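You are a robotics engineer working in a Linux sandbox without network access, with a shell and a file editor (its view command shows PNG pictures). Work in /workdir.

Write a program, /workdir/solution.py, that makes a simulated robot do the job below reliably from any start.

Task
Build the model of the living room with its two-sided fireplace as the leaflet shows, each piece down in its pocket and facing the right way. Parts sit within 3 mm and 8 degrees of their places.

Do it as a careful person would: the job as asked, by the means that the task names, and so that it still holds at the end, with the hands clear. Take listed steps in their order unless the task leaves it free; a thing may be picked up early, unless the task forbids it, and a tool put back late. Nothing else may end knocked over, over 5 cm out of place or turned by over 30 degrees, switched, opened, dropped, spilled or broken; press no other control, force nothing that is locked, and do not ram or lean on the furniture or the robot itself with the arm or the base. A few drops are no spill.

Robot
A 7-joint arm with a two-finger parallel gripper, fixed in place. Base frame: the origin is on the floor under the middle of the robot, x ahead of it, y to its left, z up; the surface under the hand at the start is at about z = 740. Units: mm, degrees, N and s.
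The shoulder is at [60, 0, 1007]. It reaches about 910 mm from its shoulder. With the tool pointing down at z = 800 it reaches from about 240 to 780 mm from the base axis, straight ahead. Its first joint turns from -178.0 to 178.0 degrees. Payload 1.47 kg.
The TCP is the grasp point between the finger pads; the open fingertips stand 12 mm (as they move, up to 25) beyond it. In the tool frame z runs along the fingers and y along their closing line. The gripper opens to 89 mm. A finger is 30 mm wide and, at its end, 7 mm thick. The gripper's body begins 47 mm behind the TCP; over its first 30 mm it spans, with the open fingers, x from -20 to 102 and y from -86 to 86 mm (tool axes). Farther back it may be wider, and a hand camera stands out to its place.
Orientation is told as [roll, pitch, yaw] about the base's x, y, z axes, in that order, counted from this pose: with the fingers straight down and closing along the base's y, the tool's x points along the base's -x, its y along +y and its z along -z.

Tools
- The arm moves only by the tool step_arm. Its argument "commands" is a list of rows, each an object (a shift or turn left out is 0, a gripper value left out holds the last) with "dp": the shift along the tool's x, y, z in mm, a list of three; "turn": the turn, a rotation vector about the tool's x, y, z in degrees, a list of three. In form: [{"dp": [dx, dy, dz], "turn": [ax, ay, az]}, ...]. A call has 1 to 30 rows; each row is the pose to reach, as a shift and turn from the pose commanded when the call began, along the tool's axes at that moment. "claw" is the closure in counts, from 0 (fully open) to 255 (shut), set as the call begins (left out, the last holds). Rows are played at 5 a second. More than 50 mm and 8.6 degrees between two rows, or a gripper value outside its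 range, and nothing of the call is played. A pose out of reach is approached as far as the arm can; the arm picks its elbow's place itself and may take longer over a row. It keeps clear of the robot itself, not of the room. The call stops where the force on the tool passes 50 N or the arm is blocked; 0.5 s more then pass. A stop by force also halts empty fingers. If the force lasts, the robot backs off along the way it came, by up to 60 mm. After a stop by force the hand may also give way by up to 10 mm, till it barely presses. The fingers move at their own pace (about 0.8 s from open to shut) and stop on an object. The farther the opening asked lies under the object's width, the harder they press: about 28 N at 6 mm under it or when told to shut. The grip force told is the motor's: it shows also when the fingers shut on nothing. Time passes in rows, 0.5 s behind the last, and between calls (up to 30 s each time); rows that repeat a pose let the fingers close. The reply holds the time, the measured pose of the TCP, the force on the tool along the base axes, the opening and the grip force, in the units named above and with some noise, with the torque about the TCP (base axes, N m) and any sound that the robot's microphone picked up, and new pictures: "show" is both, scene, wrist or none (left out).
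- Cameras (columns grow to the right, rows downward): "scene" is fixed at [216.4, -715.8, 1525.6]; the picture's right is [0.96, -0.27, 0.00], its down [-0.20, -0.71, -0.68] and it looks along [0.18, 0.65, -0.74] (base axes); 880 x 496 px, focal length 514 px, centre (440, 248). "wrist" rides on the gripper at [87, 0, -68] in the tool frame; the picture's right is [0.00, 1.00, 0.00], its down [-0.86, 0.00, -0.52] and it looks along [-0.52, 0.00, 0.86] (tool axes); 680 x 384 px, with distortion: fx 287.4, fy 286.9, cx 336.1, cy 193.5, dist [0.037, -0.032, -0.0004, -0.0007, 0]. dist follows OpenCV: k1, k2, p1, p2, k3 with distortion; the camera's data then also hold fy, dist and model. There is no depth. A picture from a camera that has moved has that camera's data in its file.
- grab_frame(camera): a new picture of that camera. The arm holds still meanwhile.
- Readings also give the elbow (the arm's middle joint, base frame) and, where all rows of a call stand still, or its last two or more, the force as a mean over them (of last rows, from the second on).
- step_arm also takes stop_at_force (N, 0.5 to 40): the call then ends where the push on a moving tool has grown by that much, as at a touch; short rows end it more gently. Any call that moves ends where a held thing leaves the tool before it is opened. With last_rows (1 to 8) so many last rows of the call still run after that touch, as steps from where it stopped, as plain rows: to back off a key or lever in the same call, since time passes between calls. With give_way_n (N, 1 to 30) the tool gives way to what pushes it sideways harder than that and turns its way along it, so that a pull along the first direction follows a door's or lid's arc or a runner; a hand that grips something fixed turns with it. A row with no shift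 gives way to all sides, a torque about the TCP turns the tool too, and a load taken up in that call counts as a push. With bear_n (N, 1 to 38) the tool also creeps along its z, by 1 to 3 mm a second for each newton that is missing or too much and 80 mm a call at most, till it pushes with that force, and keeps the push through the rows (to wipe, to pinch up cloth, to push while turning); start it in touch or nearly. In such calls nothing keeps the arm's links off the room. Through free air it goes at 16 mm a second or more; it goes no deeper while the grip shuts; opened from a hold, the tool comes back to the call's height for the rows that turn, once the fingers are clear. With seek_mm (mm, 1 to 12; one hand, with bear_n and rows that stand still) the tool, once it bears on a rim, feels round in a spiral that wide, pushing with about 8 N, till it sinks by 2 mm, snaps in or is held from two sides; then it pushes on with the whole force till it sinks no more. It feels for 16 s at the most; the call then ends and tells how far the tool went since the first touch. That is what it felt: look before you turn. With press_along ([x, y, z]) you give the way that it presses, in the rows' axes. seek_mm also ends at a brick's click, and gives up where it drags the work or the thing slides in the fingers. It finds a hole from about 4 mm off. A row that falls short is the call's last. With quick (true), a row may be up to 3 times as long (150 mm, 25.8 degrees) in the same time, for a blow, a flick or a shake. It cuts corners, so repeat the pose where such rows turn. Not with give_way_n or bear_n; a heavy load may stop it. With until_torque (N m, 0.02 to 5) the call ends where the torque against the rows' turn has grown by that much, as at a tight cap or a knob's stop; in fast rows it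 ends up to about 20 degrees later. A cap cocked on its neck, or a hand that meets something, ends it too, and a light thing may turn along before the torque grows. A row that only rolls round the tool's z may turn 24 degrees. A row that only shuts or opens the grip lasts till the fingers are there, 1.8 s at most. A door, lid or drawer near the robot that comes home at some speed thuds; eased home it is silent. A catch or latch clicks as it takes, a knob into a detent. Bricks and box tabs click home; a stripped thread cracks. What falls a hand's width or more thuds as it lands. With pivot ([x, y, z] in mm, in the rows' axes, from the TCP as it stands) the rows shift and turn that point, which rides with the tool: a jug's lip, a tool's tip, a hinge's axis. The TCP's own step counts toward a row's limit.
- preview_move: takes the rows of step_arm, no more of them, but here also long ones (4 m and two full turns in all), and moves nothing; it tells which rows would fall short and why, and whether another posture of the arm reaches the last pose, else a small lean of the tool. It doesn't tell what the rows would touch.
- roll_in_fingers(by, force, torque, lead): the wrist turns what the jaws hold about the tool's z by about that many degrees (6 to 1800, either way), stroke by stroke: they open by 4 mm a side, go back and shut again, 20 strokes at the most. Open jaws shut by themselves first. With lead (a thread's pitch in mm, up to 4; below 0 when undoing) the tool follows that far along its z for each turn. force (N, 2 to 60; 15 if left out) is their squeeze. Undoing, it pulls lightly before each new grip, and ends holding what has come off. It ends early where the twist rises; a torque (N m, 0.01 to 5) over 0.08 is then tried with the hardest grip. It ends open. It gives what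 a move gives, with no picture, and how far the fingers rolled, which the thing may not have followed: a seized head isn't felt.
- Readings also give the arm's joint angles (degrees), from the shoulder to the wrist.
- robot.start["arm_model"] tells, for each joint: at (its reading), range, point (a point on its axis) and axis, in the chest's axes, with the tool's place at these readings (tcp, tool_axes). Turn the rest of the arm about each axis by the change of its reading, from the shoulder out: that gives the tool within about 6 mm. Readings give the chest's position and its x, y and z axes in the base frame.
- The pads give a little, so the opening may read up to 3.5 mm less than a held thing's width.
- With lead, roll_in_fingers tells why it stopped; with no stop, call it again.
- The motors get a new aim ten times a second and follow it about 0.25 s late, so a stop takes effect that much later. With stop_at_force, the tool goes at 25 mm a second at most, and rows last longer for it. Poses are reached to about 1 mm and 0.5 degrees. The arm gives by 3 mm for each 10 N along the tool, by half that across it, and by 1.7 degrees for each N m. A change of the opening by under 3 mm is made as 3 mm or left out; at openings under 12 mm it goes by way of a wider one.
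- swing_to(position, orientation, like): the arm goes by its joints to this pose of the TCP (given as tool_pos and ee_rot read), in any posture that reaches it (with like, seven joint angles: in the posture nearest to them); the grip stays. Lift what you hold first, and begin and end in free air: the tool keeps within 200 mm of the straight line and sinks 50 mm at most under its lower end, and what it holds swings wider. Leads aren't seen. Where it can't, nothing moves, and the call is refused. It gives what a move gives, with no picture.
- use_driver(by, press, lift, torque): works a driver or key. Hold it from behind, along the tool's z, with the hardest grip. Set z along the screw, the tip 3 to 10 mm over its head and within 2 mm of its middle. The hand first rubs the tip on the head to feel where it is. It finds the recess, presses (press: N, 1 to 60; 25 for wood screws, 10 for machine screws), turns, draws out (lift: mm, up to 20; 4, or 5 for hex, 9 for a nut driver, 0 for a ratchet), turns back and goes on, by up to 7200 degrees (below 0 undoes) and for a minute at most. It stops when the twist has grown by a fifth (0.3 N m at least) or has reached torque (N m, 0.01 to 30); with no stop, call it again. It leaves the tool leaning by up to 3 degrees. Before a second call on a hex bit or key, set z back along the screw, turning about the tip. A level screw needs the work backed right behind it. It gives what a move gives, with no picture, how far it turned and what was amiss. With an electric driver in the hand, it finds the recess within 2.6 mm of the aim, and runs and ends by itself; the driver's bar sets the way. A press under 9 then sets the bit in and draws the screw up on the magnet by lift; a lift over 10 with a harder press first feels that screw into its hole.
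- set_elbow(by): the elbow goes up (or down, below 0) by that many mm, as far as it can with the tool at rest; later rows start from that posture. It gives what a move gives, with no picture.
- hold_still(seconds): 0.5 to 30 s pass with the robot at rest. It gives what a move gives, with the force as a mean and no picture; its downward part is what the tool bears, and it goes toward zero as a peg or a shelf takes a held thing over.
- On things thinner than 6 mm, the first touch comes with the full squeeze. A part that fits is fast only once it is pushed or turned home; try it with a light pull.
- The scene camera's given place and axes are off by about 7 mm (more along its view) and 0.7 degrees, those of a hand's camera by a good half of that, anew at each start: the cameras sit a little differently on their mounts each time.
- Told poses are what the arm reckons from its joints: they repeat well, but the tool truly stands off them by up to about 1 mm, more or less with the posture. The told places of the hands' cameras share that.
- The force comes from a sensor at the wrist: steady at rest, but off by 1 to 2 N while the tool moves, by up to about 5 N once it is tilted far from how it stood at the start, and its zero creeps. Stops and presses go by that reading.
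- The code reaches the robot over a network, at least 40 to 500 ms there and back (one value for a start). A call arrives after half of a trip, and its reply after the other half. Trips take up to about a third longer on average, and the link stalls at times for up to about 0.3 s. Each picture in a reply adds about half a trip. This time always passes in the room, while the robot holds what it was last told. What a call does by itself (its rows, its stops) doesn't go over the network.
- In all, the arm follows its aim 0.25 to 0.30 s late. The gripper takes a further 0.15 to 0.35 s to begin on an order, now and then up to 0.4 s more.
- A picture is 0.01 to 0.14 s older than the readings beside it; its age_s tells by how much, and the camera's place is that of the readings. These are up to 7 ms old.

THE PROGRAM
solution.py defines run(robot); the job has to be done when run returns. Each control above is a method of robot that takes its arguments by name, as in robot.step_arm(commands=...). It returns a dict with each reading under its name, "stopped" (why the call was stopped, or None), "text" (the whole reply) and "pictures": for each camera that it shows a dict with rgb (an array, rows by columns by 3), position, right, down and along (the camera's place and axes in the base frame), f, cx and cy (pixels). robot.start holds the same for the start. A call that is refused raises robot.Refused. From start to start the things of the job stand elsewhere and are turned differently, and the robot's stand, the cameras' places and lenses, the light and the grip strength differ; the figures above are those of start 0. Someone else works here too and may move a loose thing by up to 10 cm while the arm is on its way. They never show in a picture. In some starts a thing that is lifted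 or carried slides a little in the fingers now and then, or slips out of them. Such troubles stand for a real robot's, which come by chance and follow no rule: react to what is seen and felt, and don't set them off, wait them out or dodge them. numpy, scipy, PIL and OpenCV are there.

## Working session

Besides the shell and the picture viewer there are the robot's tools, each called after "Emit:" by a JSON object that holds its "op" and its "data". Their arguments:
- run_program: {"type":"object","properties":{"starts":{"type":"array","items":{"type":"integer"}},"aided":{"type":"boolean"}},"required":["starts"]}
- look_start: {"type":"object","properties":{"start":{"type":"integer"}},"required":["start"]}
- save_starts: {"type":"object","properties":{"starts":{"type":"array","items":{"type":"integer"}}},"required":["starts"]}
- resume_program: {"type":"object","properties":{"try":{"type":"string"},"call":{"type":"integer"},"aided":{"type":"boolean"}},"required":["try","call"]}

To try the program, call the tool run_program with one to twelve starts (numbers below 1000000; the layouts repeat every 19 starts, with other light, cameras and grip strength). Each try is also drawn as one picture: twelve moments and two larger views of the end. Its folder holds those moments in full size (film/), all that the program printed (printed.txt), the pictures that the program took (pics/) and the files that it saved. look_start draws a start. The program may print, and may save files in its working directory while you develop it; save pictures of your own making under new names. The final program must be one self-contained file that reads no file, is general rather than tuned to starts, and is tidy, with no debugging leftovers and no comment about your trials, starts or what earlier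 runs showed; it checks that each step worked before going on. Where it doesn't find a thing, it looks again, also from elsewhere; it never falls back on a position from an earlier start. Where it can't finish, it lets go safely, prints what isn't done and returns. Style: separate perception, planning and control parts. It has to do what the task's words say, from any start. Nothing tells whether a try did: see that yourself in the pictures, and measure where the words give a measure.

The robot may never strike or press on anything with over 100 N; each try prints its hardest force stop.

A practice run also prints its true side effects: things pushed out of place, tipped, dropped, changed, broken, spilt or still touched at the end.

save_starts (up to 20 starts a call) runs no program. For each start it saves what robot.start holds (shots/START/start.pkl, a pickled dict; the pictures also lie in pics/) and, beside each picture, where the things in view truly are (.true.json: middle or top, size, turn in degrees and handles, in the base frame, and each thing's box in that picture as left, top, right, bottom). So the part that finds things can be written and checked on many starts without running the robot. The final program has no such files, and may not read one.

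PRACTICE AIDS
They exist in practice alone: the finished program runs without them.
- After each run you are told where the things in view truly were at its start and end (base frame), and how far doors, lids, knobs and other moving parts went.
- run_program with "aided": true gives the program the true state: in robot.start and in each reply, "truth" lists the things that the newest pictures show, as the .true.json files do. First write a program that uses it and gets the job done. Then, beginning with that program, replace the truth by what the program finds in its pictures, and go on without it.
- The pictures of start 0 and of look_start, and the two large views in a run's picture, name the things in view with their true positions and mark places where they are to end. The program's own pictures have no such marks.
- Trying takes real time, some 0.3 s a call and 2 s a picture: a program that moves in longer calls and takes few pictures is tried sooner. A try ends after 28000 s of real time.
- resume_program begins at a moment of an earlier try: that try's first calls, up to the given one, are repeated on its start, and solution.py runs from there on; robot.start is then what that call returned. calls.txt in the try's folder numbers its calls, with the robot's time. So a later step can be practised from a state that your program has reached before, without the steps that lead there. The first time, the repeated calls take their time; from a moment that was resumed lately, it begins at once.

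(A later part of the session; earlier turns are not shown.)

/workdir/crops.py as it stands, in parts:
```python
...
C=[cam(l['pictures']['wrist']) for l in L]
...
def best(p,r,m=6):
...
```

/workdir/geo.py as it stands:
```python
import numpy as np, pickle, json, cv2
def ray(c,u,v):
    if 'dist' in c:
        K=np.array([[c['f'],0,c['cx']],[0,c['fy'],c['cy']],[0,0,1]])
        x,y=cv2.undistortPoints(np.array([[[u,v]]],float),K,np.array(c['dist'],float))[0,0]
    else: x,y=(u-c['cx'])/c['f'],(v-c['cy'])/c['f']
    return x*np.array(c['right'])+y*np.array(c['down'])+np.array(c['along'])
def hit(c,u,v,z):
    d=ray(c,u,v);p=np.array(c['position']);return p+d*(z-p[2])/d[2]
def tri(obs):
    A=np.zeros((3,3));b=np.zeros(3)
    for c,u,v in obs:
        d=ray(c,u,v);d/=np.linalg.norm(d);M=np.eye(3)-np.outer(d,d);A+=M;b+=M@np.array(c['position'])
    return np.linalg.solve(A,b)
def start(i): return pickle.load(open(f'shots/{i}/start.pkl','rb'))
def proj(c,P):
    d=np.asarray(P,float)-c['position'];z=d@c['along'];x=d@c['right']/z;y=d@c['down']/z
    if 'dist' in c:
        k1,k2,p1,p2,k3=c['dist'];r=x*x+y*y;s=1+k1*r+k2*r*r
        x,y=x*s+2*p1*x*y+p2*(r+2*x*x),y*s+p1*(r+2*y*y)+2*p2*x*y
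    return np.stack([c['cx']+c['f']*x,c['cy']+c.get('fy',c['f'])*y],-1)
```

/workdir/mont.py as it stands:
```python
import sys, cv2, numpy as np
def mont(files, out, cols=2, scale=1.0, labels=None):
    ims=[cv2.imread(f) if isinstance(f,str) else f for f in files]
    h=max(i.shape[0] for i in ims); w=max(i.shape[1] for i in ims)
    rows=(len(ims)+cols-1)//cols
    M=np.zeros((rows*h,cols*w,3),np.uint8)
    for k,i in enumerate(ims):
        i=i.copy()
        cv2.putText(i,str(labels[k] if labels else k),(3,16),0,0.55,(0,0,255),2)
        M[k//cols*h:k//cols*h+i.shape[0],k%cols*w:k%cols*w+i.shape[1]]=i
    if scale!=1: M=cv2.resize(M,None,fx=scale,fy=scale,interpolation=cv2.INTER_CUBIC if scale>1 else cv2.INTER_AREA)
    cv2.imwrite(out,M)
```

View /workdir/v/a.png

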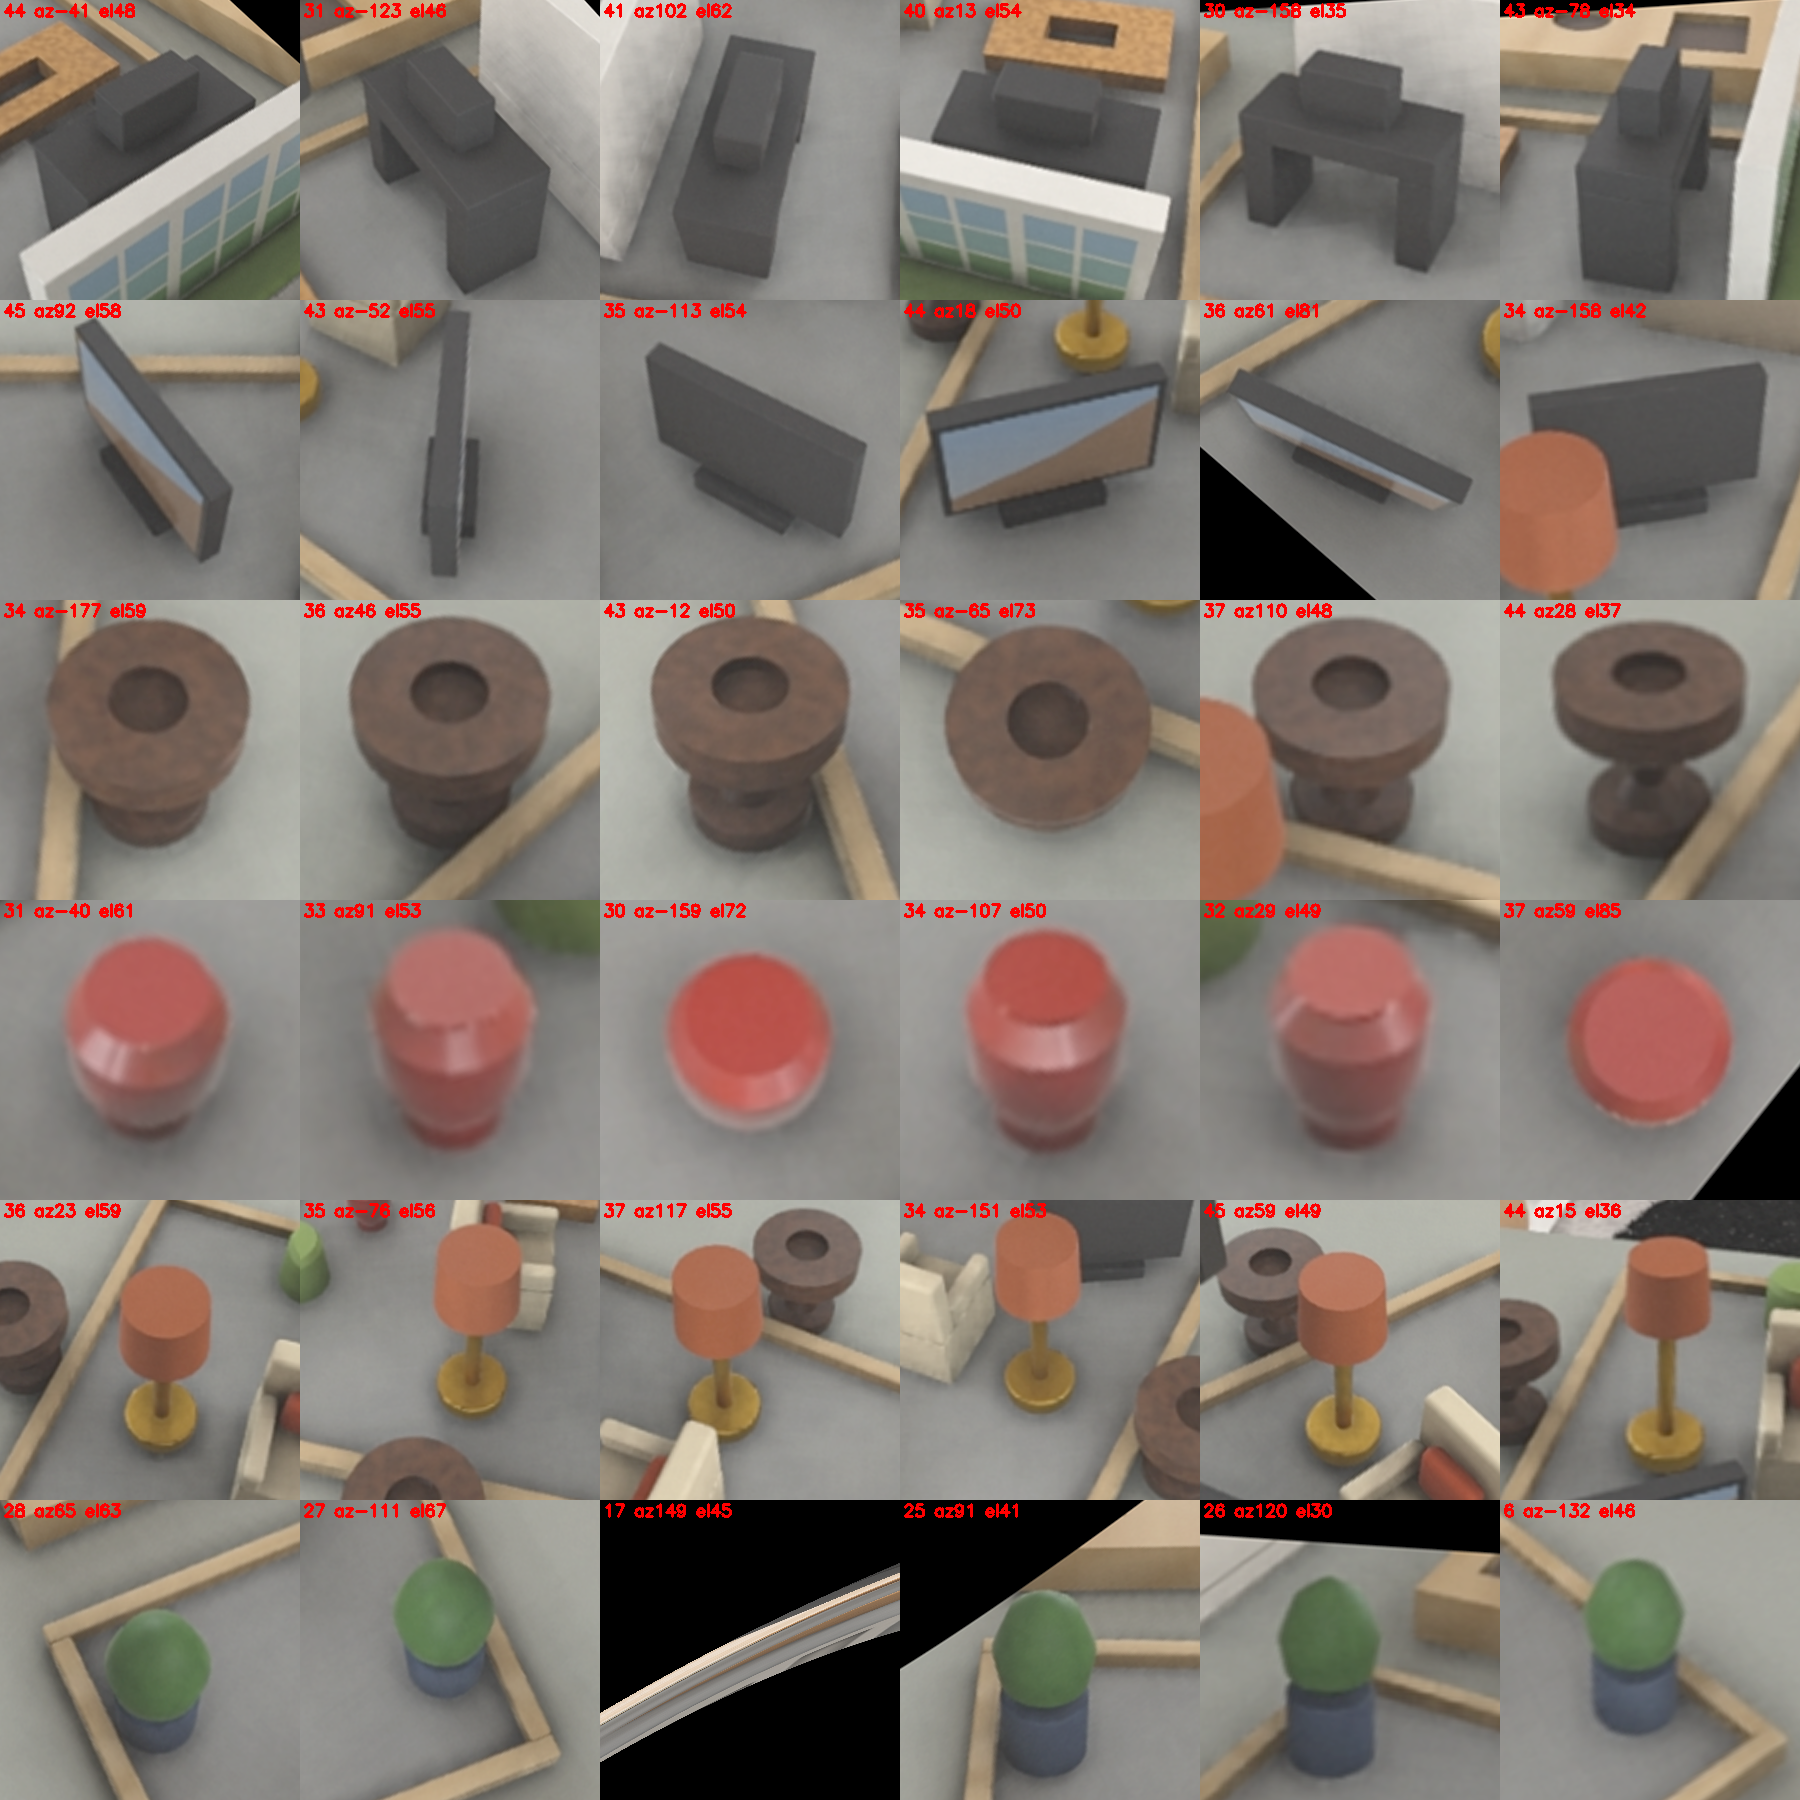

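```bash
cd /workdir; mkdir -p src; cat > src/a_geometry.py <<'E'
import itertools
from dataclasses import dataclass, field
from functools import cached_property

import cv2
import numpy as np
from scipy import ndimage
from scipy.spatial import cKDTree
from scipy.spatial.transform import Rotation

# ======================================================================================
# Geometry: poses are 4 x 4 matrices, lengths are in mm and angles in degrees
# ======================================================================================

UP = np.array([0.0, 0.0, 1.0])


def unit(v):
    v = np.asarray(v, float)
    return v / np.maximum(np.linalg.norm(v, axis=-1, keepdims=True), 1e-12)


def dot(a, b):
    return np.einsum("...i,...i->...", a, b)


def turn(vector):
    return Rotation.from_rotvec(vector, degrees=True).as_matrix()


def turn_vector(matrix):
    return Rotation.from_matrix(matrix).as_rotvec(degrees=True)


def make_pose(position=(0, 0, 0), rotation=np.eye(3)):
    pose = np.eye(4)
    pose[:3, :3], pose[:3, 3] = rotation, position
    return pose


def flat_pose(x, y, z, yaw=0.0):
    return make_pose((x, y, z), turn(UP * yaw))


def inverse(pose):
    return make_pose(-pose[:3, :3].T @ pose[:3, 3], pose[:3, :3].T)


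def apply(pose, points):
    return np.asarray(points) @ pose[:3, :3].T + pose[:3, 3]


def shifted(pose, by):
    return make_pose(pose[:3, 3] + by, pose[:3, :3])


def nudged(pose, twist):
    """The pose shifted by twist[:3] and turned about its own origin by twist[3:], in outer axes."""
    return make_pose(pose[:3, 3] + twist[:3], turn(twist[3:]) @ pose[:3, :3])


def twist_between(start, end):
    return np.r_[end[:3, 3] - start[:3, 3], turn_vector(end[:3, :3] @ start[:3, :3].T)]


def heading(vector):
    return np.degrees(np.arctan2(vector[1], vector[0]))


def direction(angle):
    return np.array([np.cos(np.radians(angle)), np.sin(np.radians(angle)), 0.0])


def wrap(angle, period=360.0):
    return (angle + period / 2) % period - period / 2


def angle_between(a, b):
    return np.degrees(np.arccos(np.clip(dot(unit(a), unit(b)), -1, 1)))


def spread(low, high, step):
    """The middles of equal cells, about one step long, that fill the interval."""
    count = max(1, round((high - low) / step))
    return low + (np.arange(count) + 0.5) * (high - low) / count


def lattice(*axes):
    return np.stack(np.meshgrid(*axes, indexing="ij"), -1).reshape(-1, len(axes)).astype(float)


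class Box:
    """A block of one material; a block of AIR is a recess in the solids listed before it."""

    def __init__(self, material, x, y, z, bevel=0.0):
        spans = [(-s / 2, s / 2) if np.isscalar(s) else s for s in (x, y, z)]
        self.material, self.bevel = material, bevel
        self.low, self.high = np.array(spans, float).T

    def contains(self, points):
        return np.all((points > self.low) & (points < self.high), -1)

    def creases(self, step):
        """Points along the edges, with the edges' directions."""
        for axis in range(3):
            axes = [(self.low[i], self.high[i]) for i in range(3)]
            if self.high[axis] - self.low[axis] > 3:
                axes[axis] = spread(self.low[axis] + 1, self.high[axis] - 1, step)
                points = lattice(*axes)
                yield points, np.tile(np.eye(3)[axis], (len(points), 1))

    def faces(self, step):
        """Points on the faces, with their outward normals and the area each stands for."""
        for axis, side in itertools.product(range(3), (-1, 1)):
            axes = [spread(self.low[i], self.high[i], step) for i in range(3)]
            axes[axis] = [self.high[axis] if side > 0 else self.low[axis]]
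            points = lattice(*axes)
            area = np.prod(np.delete(self.high - self.low, axis)) / len(points)
            yield points, np.tile(side * np.eye(3)[axis], (len(points), 1)), area


class Lathe:
    """A turned solid about an upright axis, given as (radius, height) from the bottom up."""

    bevel = 0.0

    def __init__(self, material, profile, at=(0.0, 0.0)):
        self.material, self.profile, self.centre = material, np.array(profile, float), np.r_[at, 0.0]
        radius = self.profile[:, 0].max()
        self.low = self.centre + [-radius, -radius, self.profile[0, 1]]
        self.high = self.centre + [radius, radius, self.profile[-1, 1]]

    def contains(self, points):
        p = points - self.centre
        limit = np.interp(p[..., 2], self.profile[:, 1], self.profile[:, 0], left=-1, right=-1)
        return np.hypot(p[..., 0], p[..., 1]) < limit

    def ring(self, radius, height, step):
        angles = spread(0, 2 * np.pi, min(step / max(radius, 0.1), 1.0))
        outward = np.c_[np.cos(angles), np.sin(angles), np.zeros(len(angles))]
        return self.centre + radius * outward + UP * height, outward

    def creases(self, step):
        for radius, height in self.profile[self.profile[:, 0] > 1.5]:
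            points, outward = self.ring(radius, height, step)
            yield points, np.cross(UP, outward)

    def outline(self, step):
        """Rows of radius, height, the normal's radial and upward parts, and length, along the profile."""
        line = np.vstack([(0, self.low[2]), self.profile, (0, self.high[2])])
        rows = []
        for a, b in zip(line[:-1], line[1:]):
            length, slope = np.linalg.norm(b - a), unit(b - a)
            places = spread(0, length, step) if length > 0 else []
            rows += [(*(a + slope * s), slope[1], -slope[0], length / len(places)) for s in places]
        return np.array(rows)

    def faces(self, step):
        for radius, height, radial, upward, length in self.outline(step):
            points, outward = self.ring(radius, height, step)
            yield points, radial * outward + upward * UP, 2 * np.pi * radius * length / len(points)

    @cached_property
    def flanks(self):
        rows = self.outline(1.5)
        return rows[rows[:, 2] > 0.2]

    def limbs(self, eye):
        """Where the curved surface turns away from the eye: points, directions and normals."""
        radius, height, radial, upward, _ = self.flanks.T
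        eye = eye - self.centre
        cosine = (radius - upward * (eye[2] - height) / radial) / max(np.hypot(eye[0], eye[1]), 1e-6)
        rows = np.tile(np.flatnonzero(np.abs(cosine) < 0.97), 2)
        angle = np.arctan2(eye[1], eye[0]) + np.arccos(cosine[rows]) * np.repeat([1, -1], len(rows) // 2)
        outward = np.c_[np.cos(angle), np.sin(angle), np.zeros(len(angle))]
        points = self.centre + radius[rows, None] * outward + height[rows, None] * UP
        along = radial[rows, None] * UP - upward[rows, None] * outward
        return points, along, radial[rows, None] * outward + upward[rows, None] * UP


class Samples(dict):
    """Named arrays of one length."""

    __getattr__ = dict.__getitem__

    @property
    def count(self):
        return len(next(iter(self.values())))

    def where(self, which):
        return Samples({name: values[which] for name, values in self.items()})

    @staticmethod
    def joined(parts):
        return Samples({name: np.concatenate([part[name] for part in parts]) for name in parts[0]})


class Shape:
    """A body made of solids, with the samples by which it is found in pictures and kept clear of."""

    def __init__(self, *solids, step=2.0):
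        self.solids, self.step = solids, step
        self.low = np.min([s.low for s in solids if s.material != AIR], 0)
        self.high = np.max([s.high for s in solids if s.material != AIR], 0)
        self.middle = (self.low + self.high) / 2
        self.radius = np.linalg.norm(self.high - self.middle)

    def material_at(self, points):
        material = np.zeros(points.shape[:-1], int)
        for solid in self.solids:
            material[solid.contains(points)] = solid.material
        return material

    @cached_property
    def skin(self):
        parts = []
        for solid in self.solids:
            for points, normals, area in solid.faces(1.5 * self.step):
                normals = -normals if solid.material == AIR else normals
                material = self.material_at(points - 0.05 * normals)
                bare = (self.material_at(points + 0.05 * normals) == AIR) & (material != AIR)
                bare &= (material == solid.material) | (solid.material == AIR)
                parts.append(Samples(point=points, normal=normals, material=material,
                                     area=np.full(len(points), area)).where(bare))
        return Samples.joined(parts)

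    @cached_property
    def edges(self):
        """Points on the body's edges, each with the normals, widths and materials of the two faces there."""
        parts = [Samples(point=p, along=t, bevel=np.full(len(p), s.bevel))
                 for s in self.solids for p, t in s.creases(self.step)]
        edges = Samples.joined(parts)
        first = unit(np.cross(edges.along, np.where(np.abs(edges.along[:, 2:]) > 0.9, [1.0, 0, 0], UP)))
        second = np.cross(edges.along, first)
        angles = spread(0, 2 * np.pi, 2 * np.pi / 48)
        ring = np.cos(angles)[:, None] * first[:, None] + np.sin(angles)[:, None] * second[:, None]
        empty = self.material_at(edges.point[:, None] + 0.2 * ring) == AIR
        outward = unit((ring * empty[..., None]).sum(1))
        bend = (np.pi * empty.mean(1) - np.pi / 2)[:, None, None]
        sideways = np.cross(edges.along, outward)[:, None] * np.array([1, -1])[:, None]
        normals = np.cos(bend) * outward[:, None] + np.sin(bend) * sideways
        runs = np.cos(bend) * sideways - np.sin(bend) * outward[:, None]
        walk = edges.point[:, None, None] + runs[:, :, None] * np.arange(0.5, 12, 0.5)[:, None]
        under = self.material_at(walk - 0.1 * normals[:, :, None])
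        same = (under == under[..., :1]) & (self.material_at(walk + 0.3 * normals[:, :, None]) == AIR)
        edges.update(point=edges.point - 0.4 * (edges.bevel * (bend[:, 0, 0] > 0.1))[:, None] * outward,
                     outward=outward, bend=np.degrees(2 * bend[:, 0, 0]), normals=normals,
                     spans=runs * 0.5 * (1 + np.cumprod(same, -1).sum(-1))[..., None], materials=under[..., 0])
        real = empty.any(1) & ~empty.all(1)
        real &= (np.abs(edges.bend) > 25) | (edges.materials[:, 0] != edges.materials[:, 1])
        edges = edges.where(real)
        twins = cKDTree(np.c_[edges.point, 3 * np.abs(edges.along)]).query_pairs(0.5 * self.step, output_type="ndarray")
        return edges.where(~np.isin(np.arange(edges.count), twins[:, 1]))

    @cached_property
    def core(self):
        """Millimetre cells that lie well inside the body."""
        axes = [np.arange(a + 0.5, b + 0.5) for a, b in zip(self.low, self.high)]
        cells = lattice(*axes)
        inside = np.ones(len(cells), bool)
        for offset in 0.7 * np.vstack([np.eye(3), -np.eye(3)]):
            inside[inside] = self.material_at(cells[inside] + offset) != AIR
        return inside.reshape([len(a) for a in axes])

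    def hides(self, points, eye):
        """Which of the points, in the body's own axes, the body hides from the eye."""
        rays = unit(eye - points)
        rays[np.abs(rays) < 1e-9] = 1e-9
        a, b = (self.low - points) / rays, (self.high - points) / rays
        enter, leave = np.maximum(np.minimum(a, b).max(1), 0.5), np.maximum(a, b).min(1)
        hidden = leave > enter + 1
        if hidden.any():
            enter, depth = enter[hidden], (leave - enter)[hidden]
            steps = enter[:, None] + depth[:, None] * spread(0, 1, 2 / depth.max())
            cells = (points[hidden, None] + rays[hidden, None] * steps[..., None] - self.low).astype(int)
            cells = np.minimum(cells, np.array(self.core.shape) - 1)
            hidden[hidden] = self.core[cells[..., 0], cells[..., 1], cells[..., 2]].any(1)
        return hidden

    def contours(self, eye):
        """The edges and limbs that face the eye, with their kind and the faces that show beside them."""
        edges = self.edges
        facing = dot(edges.normals, unit(eye - edges.point)[:, None]) > 0
        rim = (facing.sum(1) == 1) & (edges.bend > 0)
        parts = [Samples(point=edges.point, along=edges.along, outward=edges.outward, rim=rim, bend=edges.bend,
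                         spans=edges.spans, facing=facing, materials=edges.materials).where(rim | facing.all(1))]
        for solid in self.solids:
            if isinstance(solid, Lathe) and solid.material != AIR:
                points, along, normals = solid.limbs(eye)
                n = len(points)
                parts.append(Samples(point=points, along=along, outward=normals, rim=np.ones(n, bool),
                                     bend=np.full(n, 90.0), spans=np.repeat(-solid.profile[:, 0].max() * normals[:, None], 2, 1),
                                     facing=np.tile([True, False], (n, 1)), materials=np.full((n, 2), solid.material)
                                     ).where(self.material_at(points + 0.2 * normals) == AIR))
        contours = Samples.joined(parts)
        return contours.where(~self.hides(contours.point + 0.3 * contours.outward, eye))


E
cat > src/b_kit.py <<'E'
# ======================================================================================
# The kit: each piece stands on its origin, and its front, if it has one, looks along -y
# ======================================================================================

(AIR, WOOD, POCKET, STONE, BLACK, CORK, TAUPE, TAN, WHITE, BIRCH, SCREEN, GREEN, CREAM, CUSHION, WALNUT,
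 FLAME, RED, SHADE, BRASS, LEAF, NAVY, GLASS, LAWN, TABLE, FELT) = range(25)


def flame(y, tip):
    return Lathe(FLAME, [(3.5, 16), (4.6, 19), (0.3, tip)], (0, y))


SHAPES = {
    "hearth": Shape(Box(STONE, 44, 84, (0, 16)), Box(AIR, 19, 29, (12, 17)),
                    Box(AIR, 31, (21.5, 34.5), (10, 17)), Box(AIR, 31, (-34.5, -21.5), (10, 17))),
    "fire": Shape(Box(WALNUT, 18, 28, (0, 16)), flame(-8.5, 26), flame(0, 30), flame(8.5, 26)),
    "firebox": Shape(Box(BLACK, 30, 68, (0, 48)), Box(AIR, 32, 44, (-1, 38)), Box(BLACK, 14, 30, (48, 63))),
    "mantel": Shape(Box(CORK, 42, 78, (0, 10)), Box(AIR, 15, 31, (-1, 11))),
    "chimney": Shape(Box(TAUPE, 32, 64, (0, 46))),
    "corner": Shape(Box(TAN, 42, 42, (0, 20)), Box(TAN, 42, (11, 21), (20, 42), 1.5),
                    Box(TAN, (11, 21), (-21, 11), (20, 42), 1.5), Box(TAN, (-20, 11), (-20, 11), (20, 26), 2)),
    "seat": Shape(Box(TAN, 42, 42, (0, 20)), Box(TAN, 42, (11, 21), (20, 42), 1.5),
                  Box(TAN, 40, (-20, 11), (20, 26), 2)),
    "coffee table": Shape(Box(WHITE, 36, 52, (0, 8)), Box(WHITE, 26, 42, (8, 16)), Box(WHITE, 36, 52, (16, 24), 1.5)),
    "media unit": Shape(Box(WHITE, 104, 26, (0, 20)), Box(BIRCH, 104, 26, (20, 26)), Box(AIR, 31, 17, (22, 27))),
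    "television": Shape(Box(BLACK, 30, 16, (0, 5)), Box(BLACK, 10, 5, (5, 9)), Box(BLACK, 64, 6, (9, 45)),
                        Box(SCREEN, 60, (-3, -2), (11, 43))),
    "armchair": Shape(Box(CREAM, 36, 38, (0, 22)), Box(CREAM, 36, (11, 19), (22, 52), 1.5),
                      Box(CREAM, (12, 18), (-19, 11), (22, 34), 1.5), Box(CREAM, (-18, -12), (-19, 11), (22, 34), 1.5),
                      Box(CUSHION, 20, (4, 11), (22, 38), 2.5)),
    "ottoman": Shape(Lathe(GREEN, [(13.5, 0), (13.5, 23), (11.5, 25.5)])),
    "pedestal": Shape(Lathe(WALNUT, [(14, 0), (14, 7), (6, 8), (4, 14), (4, 30), (20, 30), (20, 40)]),
                      Lathe(AIR, [(8, 35), (8, 41)])),
    "vase": Shape(Lathe(RED, [(7.5, 0), (7.5, 6), (9, 10), (10, 22), (8, 28)])),
    "window": Shape(Box(WHITE, 104, 26, (0, 18)), Box(WHITE, 104, (5, 13), (18, 72)),
                    Box(LAWN, 100, (-12, 5), (18, 23), 1.5), Box(GLASS, 92, (5, 6), (28, 66))),
    "lamp": Shape(Lathe(BRASS, [(13, 0), (13, 5), (2.5, 7), (2.5, 54)]), Lathe(SHADE, [(13, 54), (12, 76)])),
    "plant": Shape(Lathe(NAVY, [(12, 0), (12, 22), (10, 24)]), Lathe(LEAF, [(8, 24), (12, 29), (13, 38), (9, 49), (0.5, 55)])),
}

E
cat > lib.py <<'E'
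import glob,sys,types
_m=sys.modules[__name__]
for _f in sorted(glob.glob('/workdir/src/*.py')): exec(compile(open(_f).read(),_f,'exec'),globals())
import pickle,json,time
from mont import mont
np.set_printoptions(precision=2,suppress=True,linewidth=170)
E
cat > dimfit.py <<'E'
from lib import *
from crops import C,proj,best
IM=[cv2.GaussianBlur(c['rgb'].astype(np.float32),(0,0),.6) for c in C]
items={'hearth':(452,311,745,2),'fire':(369,361,745,-86),'firebox':(500,-229,745,-2),'mantel':(420,-233,745,2),'chimney':(578,-357,745,4),'corner':(291,436,745,93),'seat':(358,289,745,44),
'coffee table':(423,443,745,-174),'media unit':(511,392,745,-97),'television':(475,-365,745,125),'armchair':(369,436,745,95),'ottoman':(292,286,745,0),'pedestal':(405,-429,740,0),'vase':(344,-295,745,0),'window':(542,-232,745,88),'lamp':(403,-378,745,0),'plant':(553,274,745,0)}
try: items.update(pickle.load(open('items.pkl','rb')))
except: pass
def views(name):
    S=SHAPES[name];p=apply(flat_pose(*items[name]),S.middle)
    return [k for k,c in enumerate(C) if np.linalg.norm(p-c['position'])<290 and angle_between(p-c['position'],c['along'])<50]
def vis(name,k):
    S=SHAPES[name];T=flat_pose(*items[name]);c=C[k];ct=S.contours(apply(inverse(T),c['position']));P=apply(T,ct.point);uv=proj(c,P)
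    ok=(uv[:,0]>6)&(uv[:,0]<674)&(uv[:,1]>6)&(uv[:,1]<378)&~((uv[:,1]>245)&(((uv[:,0]>60)&(uv[:,0]<235))|((uv[:,0]>455)&(uv[:,0]<640))))
    for o in items:
        if o!=name:
            I=inverse(flat_pose(*items[o]));ok&=~SHAPES[o].hides(apply(I,P),apply(I,c['position']))
    return ct.where(ok),P[ok],uv[ok],T
def meas(name,k,rad):
    ct,P,uv,T=vis(name,k);c=C[k]
    if len(P)<5: return None
    t=unit(proj(c,P+ct.along@T[:3,:3].T)-uv);n=np.c_[-t[:,1],t[:,0]]
    w=np.abs(dot(proj(c,P[:,None]+ct.spans@T[:3,:3].T)-uv[:,None],n[:,None]));w=np.where(ct.facing,w,99).min(1)
    o=np.arange(-rad-1,rad+1.01,.25);pr=0
    for s in (-1,0,1):
        m=(uv[:,None]+o[None,:,None]*n[:,None]+s*t[:,None]).astype(np.float32);pr=pr+cv2.remap(IM[k],m[...,0],m[...,1],cv2.INTER_CUBIC)/3
    d=pr[:,4:]-pr[:,:-4];g=np.sqrt((d**2).mean(-1)+3*d.var(-1));o=o[2:-2]
    pk=(g[:,1:-1]>=g[:,:-2])&(g[:,1:-1]>g[:,2:]);j=(pk*g[:,1:-1]*np.exp(-.5*(o[1:-1]/(rad*.6))**2)).argmax(1)+1;r=np.arange(len(j));a,b,e=g[r,j-1],g[r,j],g[r,j+1]
    off=o[j]+.25*np.clip(.5*(a-e)/(a-2*b+e-1e-6),-1,1)
    wt=pk[r,j-1]*np.clip((b-1.5)/8,0,1)*np.where(ct.rim,1,np.where(ct.bend<-20,.15,.5))*np.clip(w/3.5,.1,1)**2*np.where(ct.point[:,2]<.5,.2,1)
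    J=np.stack([dot(proj(c,P+T[:3,i])-uv,n) for i in range(3)],1)
    return ct,J,off,wt
def derivs(S,ct):
    cols={};p=ct.point
    for si,s in enumerate(S.solids):
        if isinstance(s,Box):
            on=np.all((p>s.low-.01)&(p<s.high+.01),1);tol=.02+.3*s.bevel
            for ax in range(3):
                for v,nm in ((s.low[ax],'lo'),(s.high[ax],'hi')):
                    m=on&(abs(p[:,ax]-v)<tol)&(abs(ct.along[:,ax])<.5);key=('xyz'[ax],abs(v) if ax<2 and abs(s.low[ax]+s.high[ax])<.01 else v,'s' if ax<2 and abs(s.low[ax]+s.high[ax])<.01 else '')
                    D=cols.setdefault(key,np.zeros((len(p),3)));D[m,ax]=np.sign(v) if key[2] else 1
        else:
            q=p-s.centre;rz=np.c_[np.hypot(q[:,0],q[:,1]),q[:,2]];rad=unit(q*[1,1,0])
            for i in range(len(s.profile)):
                w=np.zeros(len(p))
                for j in (i-1,i+1):
                    if 0<=j<len(s.profile):
                        a,b=s.profile[i],s.profile[j];t=np.clip((rz-a)@(b-a)/((b-a)@(b-a)),0,1);w=np.maximum(w,(1-t)*(np.linalg.norm(a+t[:,None]*(b-a)-rz,axis=1)<.05))
                cols[('r',si,tuple(s.profile[i]))]=w[:,None]*rad;cols[('h',si,tuple(s.profile[i]))]=w[:,None]*UP
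    return cols
def fit(name):
    S=SHAPES[name];ks=views(name)
    for rad in (6,5,4,3,3,0):
        M=[m for m in (meas(name,k,rad or 3) for k in ks) if m]
        ct=Samples.joined([m[0] for m in M]);J,off,wt=[np.concatenate([m[i] for m in M]) for i in (1,2,3)]
        A=np.c_[J[:,:2],dot(J,np.cross(UP,ct.point))*np.pi/180];keys=[]
        if not rad: cols=derivs(S,ct);keys=list(cols);A=np.c_[A,np.stack([dot(J,cols[k]) for k in keys],1)]
        x=np.zeros(A.shape[1])
        for sc in (3,2,1,.7,.5,.4,.4):
            w=wt/(1+((A@x-off)/sc)**2);H=A.T@(A*w[:,None])+np.eye(len(x))*.3;x=np.linalg.solve(H,A.T@(w*off))
        T=flat_pose(*items[name]);p=apply(T,[x[0],x[1],0]);items[name]=(*p,items[name][3]+(0 if isinstance(S.solids[0],Lathe) else x[2]))
    print(name,len(ks),np.array(items[name]),'res',np.median(abs(A@x-off)[wt>.3]).round(2))
    print('    ',' '.join(f"{k[0]}{k[1]:g}{k[2]}:{d:+.1f}" if k[0] in 'xyz' else f"{k[0]}({k[2][0]:g},{k[2][1]:g}):{d:+.1f}" for k,d,h in zip(keys,x[3:],np.diag(H)[3:]) if h>4))
def overlay(names,out,m=5,n=360):
    ims=[]
    for name in names:
        S=SHAPES[name];p=apply(flat_pose(*items[name]),S.middle);ks=[k for k in best(p,S.radius,9) if k in views(name)][:m]
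        for j in range(m):
            if j>=len(ks): ims.append(np.zeros((n,n,3),np.uint8));continue
            k=ks[j];ct,P,uv,T=vis(name,k);c0=proj(C[k],p);s=n/2/(S.radius*1.15*287/((p-C[k]['position'])@C[k]['along']))
            im=cv2.warpAffine(C[k]['rgb'][:,:,::-1].copy(),np.array([[s,0,n/2-s*c0[0]],[0,s,n/2-s*c0[1]]]),(n,n),flags=cv2.INTER_CUBIC);im=(255*(im/255.)**.75).astype(np.uint8)
            for q,r in zip((uv-c0)*s+n/2,ct.rim): cv2.circle(im,(int(q[0]*8),int(q[1]*8)),9,(255,255,0) if r else (255,0,255),-1,8,3)
            ims.append(im)
    mont(ims,out,m)
if __name__=='__main__':
    for name in (sys.argv[1:] or items): fit(name)
    pickle.dump(items,open('items.pkl','wb'))
E
time python3 dimfit.py; python3 -c "
from dimfit import *
overlay(['window','corner','seat','armchair','television'],'v/a.png')"
```

```text
hearth 15 [451.69 311.35 745.     2.27] res 0.2
     x22s:-0.1 y42s:-0.1 z0:+0.6 z16:-0.3 x9.5s:+0.4 y14.5s:+0.6 z12:-0.5 x15.5s:+0.3 y21.5:-0.5 z10:+1.2 y-34.5:-0.6
fire 15 [369.58 360.84 745.   -85.79] res 0.3
     x9s:-0.2 y14s:-0.3 z0:+0.2 z16:-0.5 r(3.5,16):+0.2 r(4.6,19):+0.3 h(4.6,19):+0.1 r(0.3,26):-0.1 h(0.3,26):-0.1 r(3.5,16):+0.3 r(4.6,19):+0.1 h(4.6,19):-0.2 r(0.3,30):+0.2 h(0.3,30):+0.1 r(3.5,16):+0.3 r(4.6,19):+0.3 h(4.6,19):-0.2 r(0.3,26):-0.3 h(0.3,26):-0.2
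firebox 14 [ 500.09 -229.45  745.     -1.73] res 0.31
     x15s:-0.2 y34s:-0.3 z0:+0.3 z48:-2.1 x7s:-0.4 y15s:-0.2 z63:-0.3
mantel 14 [ 420.17 -233.45  745.      2.35] res 0.17
     x21s:-0.1 y39s:-0.1 z0:+0.3 z10:-0.3
chimney 8 [ 578.05 -357.52  745.      4.33] res 0.29
     x16s:-0.2 y32s:-0.2 z0:+0.1 z46:-0.1
corner 11 [291.25 435.27 745.    93.24] res 0.32
     x21s:-0.2 y21s:-0.3 z0:+0.2 z20:+0.8 y11:+0.1 y21:+0.1 z42:-0.6 x11:-0.2 x21:+0.3 y-21:+0.2 x-20:-0.8 y-20:-0.7 z26:-2.2
seat 13 [358.02 288.93 745.    44.12] res 0.33
     x21s:-0.3 y21s:-0.3 z0:+0.1 z20:+1.1 y11:-0.2 y21:+0.3 z42:-0.7 x20s:+0.8 y-20:-0.7 z26:-2.0
coffee table 12 [ 423.03  443.04  745.   -174.13] res 0.34
     x18s:+0.2 y26s:+0.2 z0:+1.2 z8:+0.4 x13s:-0.1 y21s:+0.8 z16:-1.2 z24:-0.5
media unit 8 [511.42 391.57 745.   -97.48] res 0.24
     x52s:-0.2 y13s:+0.0 z0:+0.8 z20:-1.1 z26:-0.2 y8.5s:+0.2 z22:-0.0
television 15 [ 475.34 -365.04  745.    124.5 ] res 0.29
     x15s:+1.2 y8s:+0.2 z0:+1.0 z5:-3.3 y2.5s:-0.2 z9:-1.6 x32s:-0.2 y3s:+0.4 z45:-0.2 x30s:-0.4 y-3:-0.1 z11:-1.6 z43:-0.1
armchair 13 [369.16 435.73 745.    95.51] res 0.39
     x18s:-0.2 y19s:-0.2 z0:+0.6 z22:+1.7 y11:-1.0 y19:+0.2 z52:-0.4 x12:-0.2 x18:+0.3 y-19:+0.2 z34:-0.6 x-18:-0.3 x-12:+0.2 x10s:+0.5 y4:-0.9 z38:+1.3
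ottoman 10 [291.97 285.54 745.     0.  ] res 0.2
     r(13.5,0):-0.1 h(13.5,0):+0.7 r(13.5,23):-0.0 h(13.5,23):-2.2 r(11.5,25.5):+0.5 h(11.5,25.5):-1.4
pedestal 10 [ 404.82 -428.96  740.      0.  ] res 0.25
     r(14,0):-0.3 h(14,0):+0.5 r(14,7):-0.1 h(14,7):-0.1 r(4,14):+0.2 r(20,30):-0.1 h(20,30):+1.1 r(20,40):-0.1 h(20,40):-0.0 r(8,35):+0.7
vase 12 [ 343.68 -295.18  745.      0.  ] res 0.24
     r(7.5,0):-0.4 h(7.5,0):+0.2 r(7.5,6):+0.1 r(9,10):-0.0 r(10,22):+0.4 h(10,22):+0.7 r(8,28):-0.0 h(8,28):+0.9
window 11 [ 545.65 -231.91  745.     89.06] res 0.85
     x52s:+0.0 y13s:-0.1 z18:-1.4 y5:+1.4 y13:+0.7 z72:+0.1 x50s:+0.4 y-12:-0.2 z23:-0.8 x46s:+0.6 z28:-2.7 z66:-2.5
lamp 12 [ 405.73 -376.25  745.      0.  ] res 1.04
     r(13,0):+0.3 r(13,5):-0.4 h(13,5):+0.1 r(2.5,7):+0.5 r(2.5,54):-0.1 r(13,54):+0.0 h(13,54):-0.3 r(12,76):-0.1 h(12,76):+0.1
plant 7 [554.41 278.61 745.     0.  ] res 0.71
     r(12,0):+0.3 r(12,22):+0.1 h(12,22):+1.9 r(10,24):-0.3 r(8,24):+0.8 r(12,29):+1.4 h(12,29):-0.0 r(13,38):-0.0 r(9,49):+0.7 h(9,49):+1.7 h(0.5,55):+0.2
real	0m4.705s
user	0m4.760s
sys	0m0.259s
```

View /workdir/v/a.png

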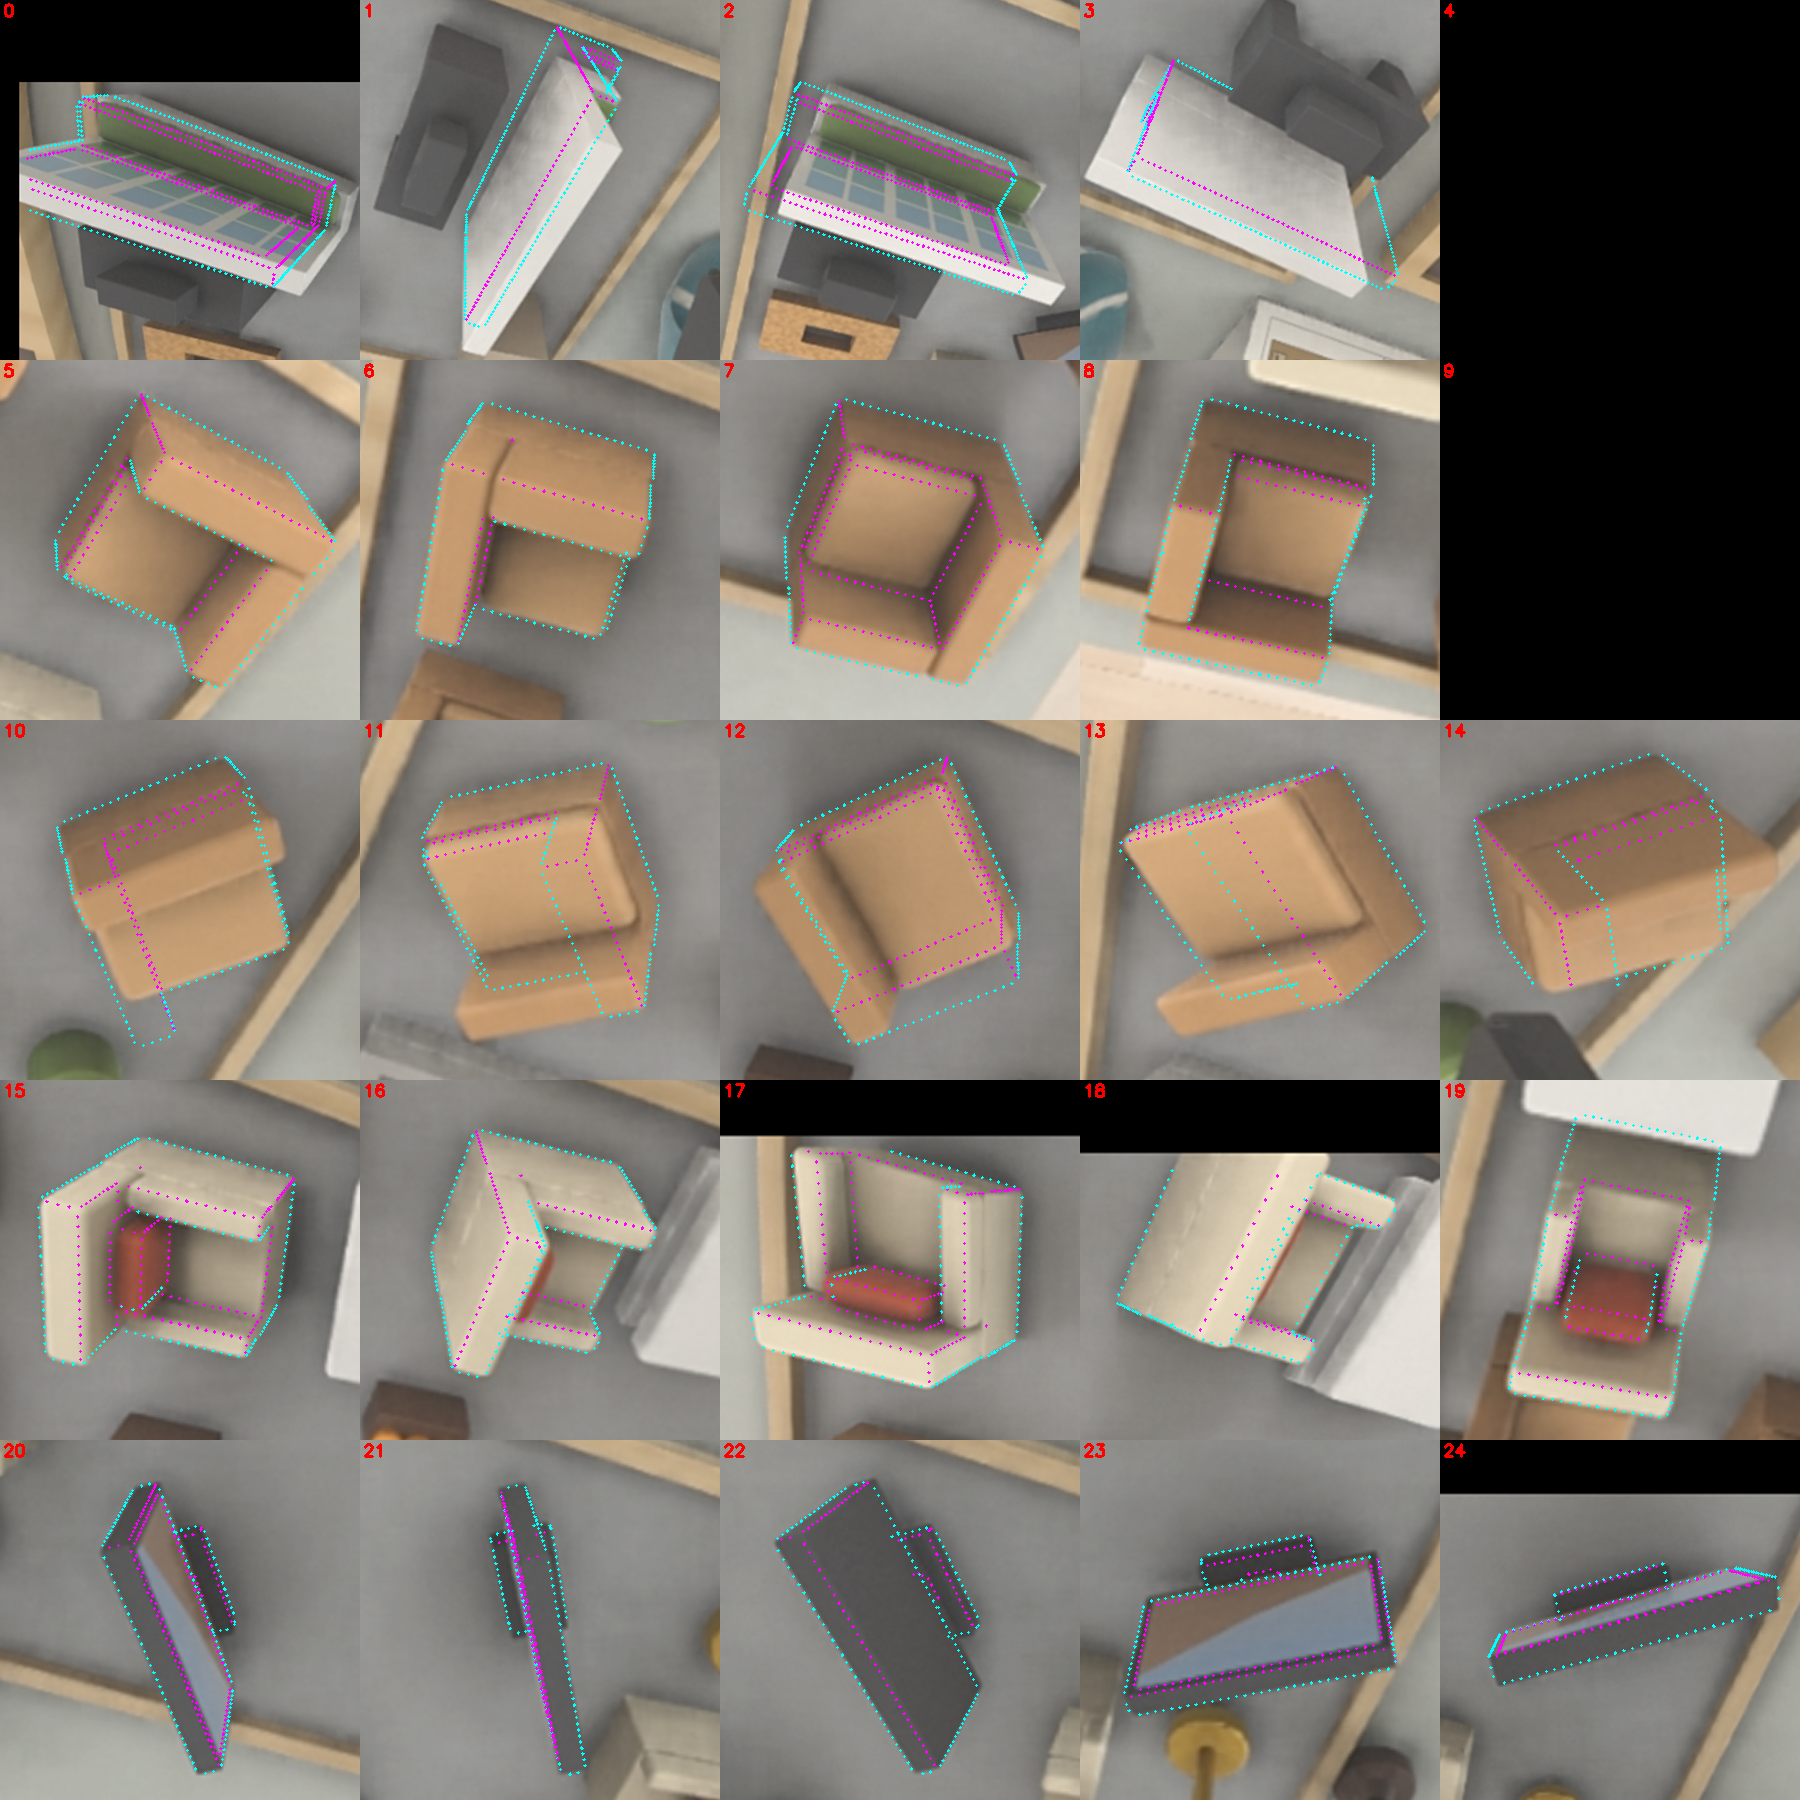

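```bash
cd /workdir; python3 - <<'E'
import re,pickle
s=open('src/b_kit.py').read()
rep=[('Box(AIR, 19, 29, (12, 17))','Box(AIR, 19, 29, (11, 17))'),('(21.5, 34.5), (10, 17)','(21.5, 34.5), (11, 17)'),('(-34.5, -21.5), (10, 17)','(-34.5, -21.5), (11, 17)'),
('[(3.5, 16), (4.6, 19), (0.3, tip)]','[(3.8, 16), (4.9, 19), (0.3, tip)]'),
('Box(BLACK, 30, 68, (0, 48)), Box(AIR, 32, 44, (-1, 38)), Box(BLACK, 14, 30, (48, 63))','Box(BLACK, 30, 68, (0, 46)), Box(AIR, 32, 44, (-1, 36)), Box(BLACK, 14, 30, (46, 63))'),
('(20, 26), 2)','(20, 24), 2)'),('(0, 20)), Box(TAN','(0, 20), 1), Box(TAN'),
('Box(BLACK, 30, 16, (0, 5)), Box(BLACK, 10, 5, (5, 9)), Box(BLACK, 64, 6, (9, 45))','Box(BLACK, 32, 16, (0, 3)), Box(BLACK, 10, 5, (3, 8)), Box(BLACK, 64, 7, (8, 45))'),
('Box(SCREEN, 60, (-3, -2), (11, 43))','Box(SCREEN, 60, (-3.5, -2), (10, 43))'),('Box(AIR, 31, 17, (22, 27))','Box(AIR, 33, 17, (22, 27))'),
('(0, 20)), Box(BIRCH, 104, 26, (20, 26))','(0, 19)), Box(BIRCH, 104, 26, (19, 26))'),
('[(13.5, 0), (13.5, 23), (11.5, 25.5)]','[(13.5, 0), (13.5, 22), (11.5, 25)]'),
('(4, 30), (20, 30)','(4, 31), (20, 31)'),('[(7.5, 0), (7.5, 6), (9, 10), (10, 22), (8, 28)]','[(7.5, 0), (7.5, 6), (9, 10), (10.4, 22.5), (8, 28.5)]'),
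('(0, 8)), Box(WHITE, 26, 42, (8, 16)), Box(WHITE, 36, 52, (16, 24), 1.5)','(0, 8), 1), Box(WHITE, 26, 42, (8, 15)), Box(WHITE, 36, 52, (15, 24), 1)'),
]
for a,b in rep:
    assert a in s,a
    s=s.replace(a,b)
open('src/b_kit.py','w').write(s)
it=pickle.load(open('items.pkl','rb'));it['seat']=(358,289,745,-46);it['window']=(553,-241,745,89);pickle.dump(it,open('items.pkl','wb'))
E
python3 dimfit.py window lamp plant >/dev/null;python3 dimfit.py window lamp plant >/dev/null; python3 dimfit.py seat corner window lamp plant television firebox hearth ottoman 'media unit' 'coffee table';python3 -c "
from dimfit import *
overlay(['window','seat','lamp','plant','firebox'],'v/a.png',4)"
```

```text
seat 13 [357.9  288.94 745.   -45.84] res 0.29
     x21s:-0.0 y21s:+0.0 z0:-0.1 z20:+2.2 y11:-0.3 y21:+0.0 z42:-0.7 x20s:+0.9 y-20:-1.0 z24:-0.4
corner 11 [291.23 435.25 745.    93.14] res 0.33
     x21s:-0.0 y21s:-0.0 z0:-0.2 z20:+1.4 y11:+0.1 y21:+0.0 z42:-0.6 x11:-0.2 x21:+0.3 y-21:+0.2 x-20:-1.0 y-20:-0.8 z24:-0.6
window 11 [ 549.44 -243.29  745.     88.1 ] res 0.27
     x52s:-0.1 y13s:-0.2 z0:+0.4 y5:-1.1 y13:+0.3 z72:+3.0 x50s:+1.1 y-12:-0.5 z23:+0.6 x46s:+0.6 z28:+3.0 z66:+2.3
lamp 13 [ 408.49 -370.52  745.      0.  ] res 0.31
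     r(13,0):-0.7 h(13,0):-0.0 r(13,5):-0.3 h(13,5):+2.0 r(2.5,7):+0.2 r(2.5,54):+0.3 r(13,54):-0.1 h(13,54):+0.0 r(12,76):-0.6 h(12,76):-1.9
plant 7 [554.47 282.97 745.     0.  ] res 0.29
     r(12,0):-0.1 h(12,0):+0.9 r(12,22):-0.1 h(12,22):+0.7 r(10,24):+0.9 h(10,24):+2.5 r(8,24):+0.3 h(8,24):-0.2 r(12,29):-0.0 h(12,29):-0.9 r(13,38):+0.3 h(13,38):-0.7 r(9,49):+0.2 h(9,49):-0.5
television 15 [ 475.4  -365.01  745.    124.52] res 0.3
     x16s:+0.9 y8s:+0.2 z3:-1.0 x5s:+0.1 y2.5s:-0.6 z8:-0.6 x32s:-0.3 y3.5s:-0.0 z45:-0.4 x30s:-0.4 y-3.5:+0.1 z10:-0.7 z43:-0.1
firebox 14 [ 500.06 -229.48  745.     -1.7 ] res 0.3
     x15s:-0.2 y34s:-0.3 z0:+0.4 z46:-0.5 x7s:-0.4 y15s:-0.2 z63:-0.3
hearth 15 [451.69 311.34 745.     2.27] res 0.2
     x22s:-0.1 y42s:-0.1 z0:+0.7 z16:-0.3 x9.5s:+0.3 y14.5s:+0.4 z11:+0.5 x15.5s:+0.3 y21.5:-0.4 y-34.5:-0.4 y-21.5:+1.5
ottoman 10 [291.99 285.53 745.     0.  ] res 0.2
     r(13.5,0):-0.1 h(13.5,0):+0.7 r(13.5,22):-0.0 h(13.5,22):-1.4 r(11.5,25):+0.5 h(11.5,25):-1.0
media unit 8 [511.41 391.57 745.   -97.48] res 0.24
     x52s:-0.2 y13s:+0.0 z0:+0.8 z19:-0.2 z26:-0.2 x16.5s:+0.4 y8.5s:+0.2 z22:-0.2
coffee table 12 [ 423.06  443.05  745.   -174.14] res 0.29
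     x18s:+0.0 y26s:+0.1 z0:+0.2 z8:+0.3 x13s:-0.1 y21s:+0.9 z15:-0.1 z24:-0.7
```

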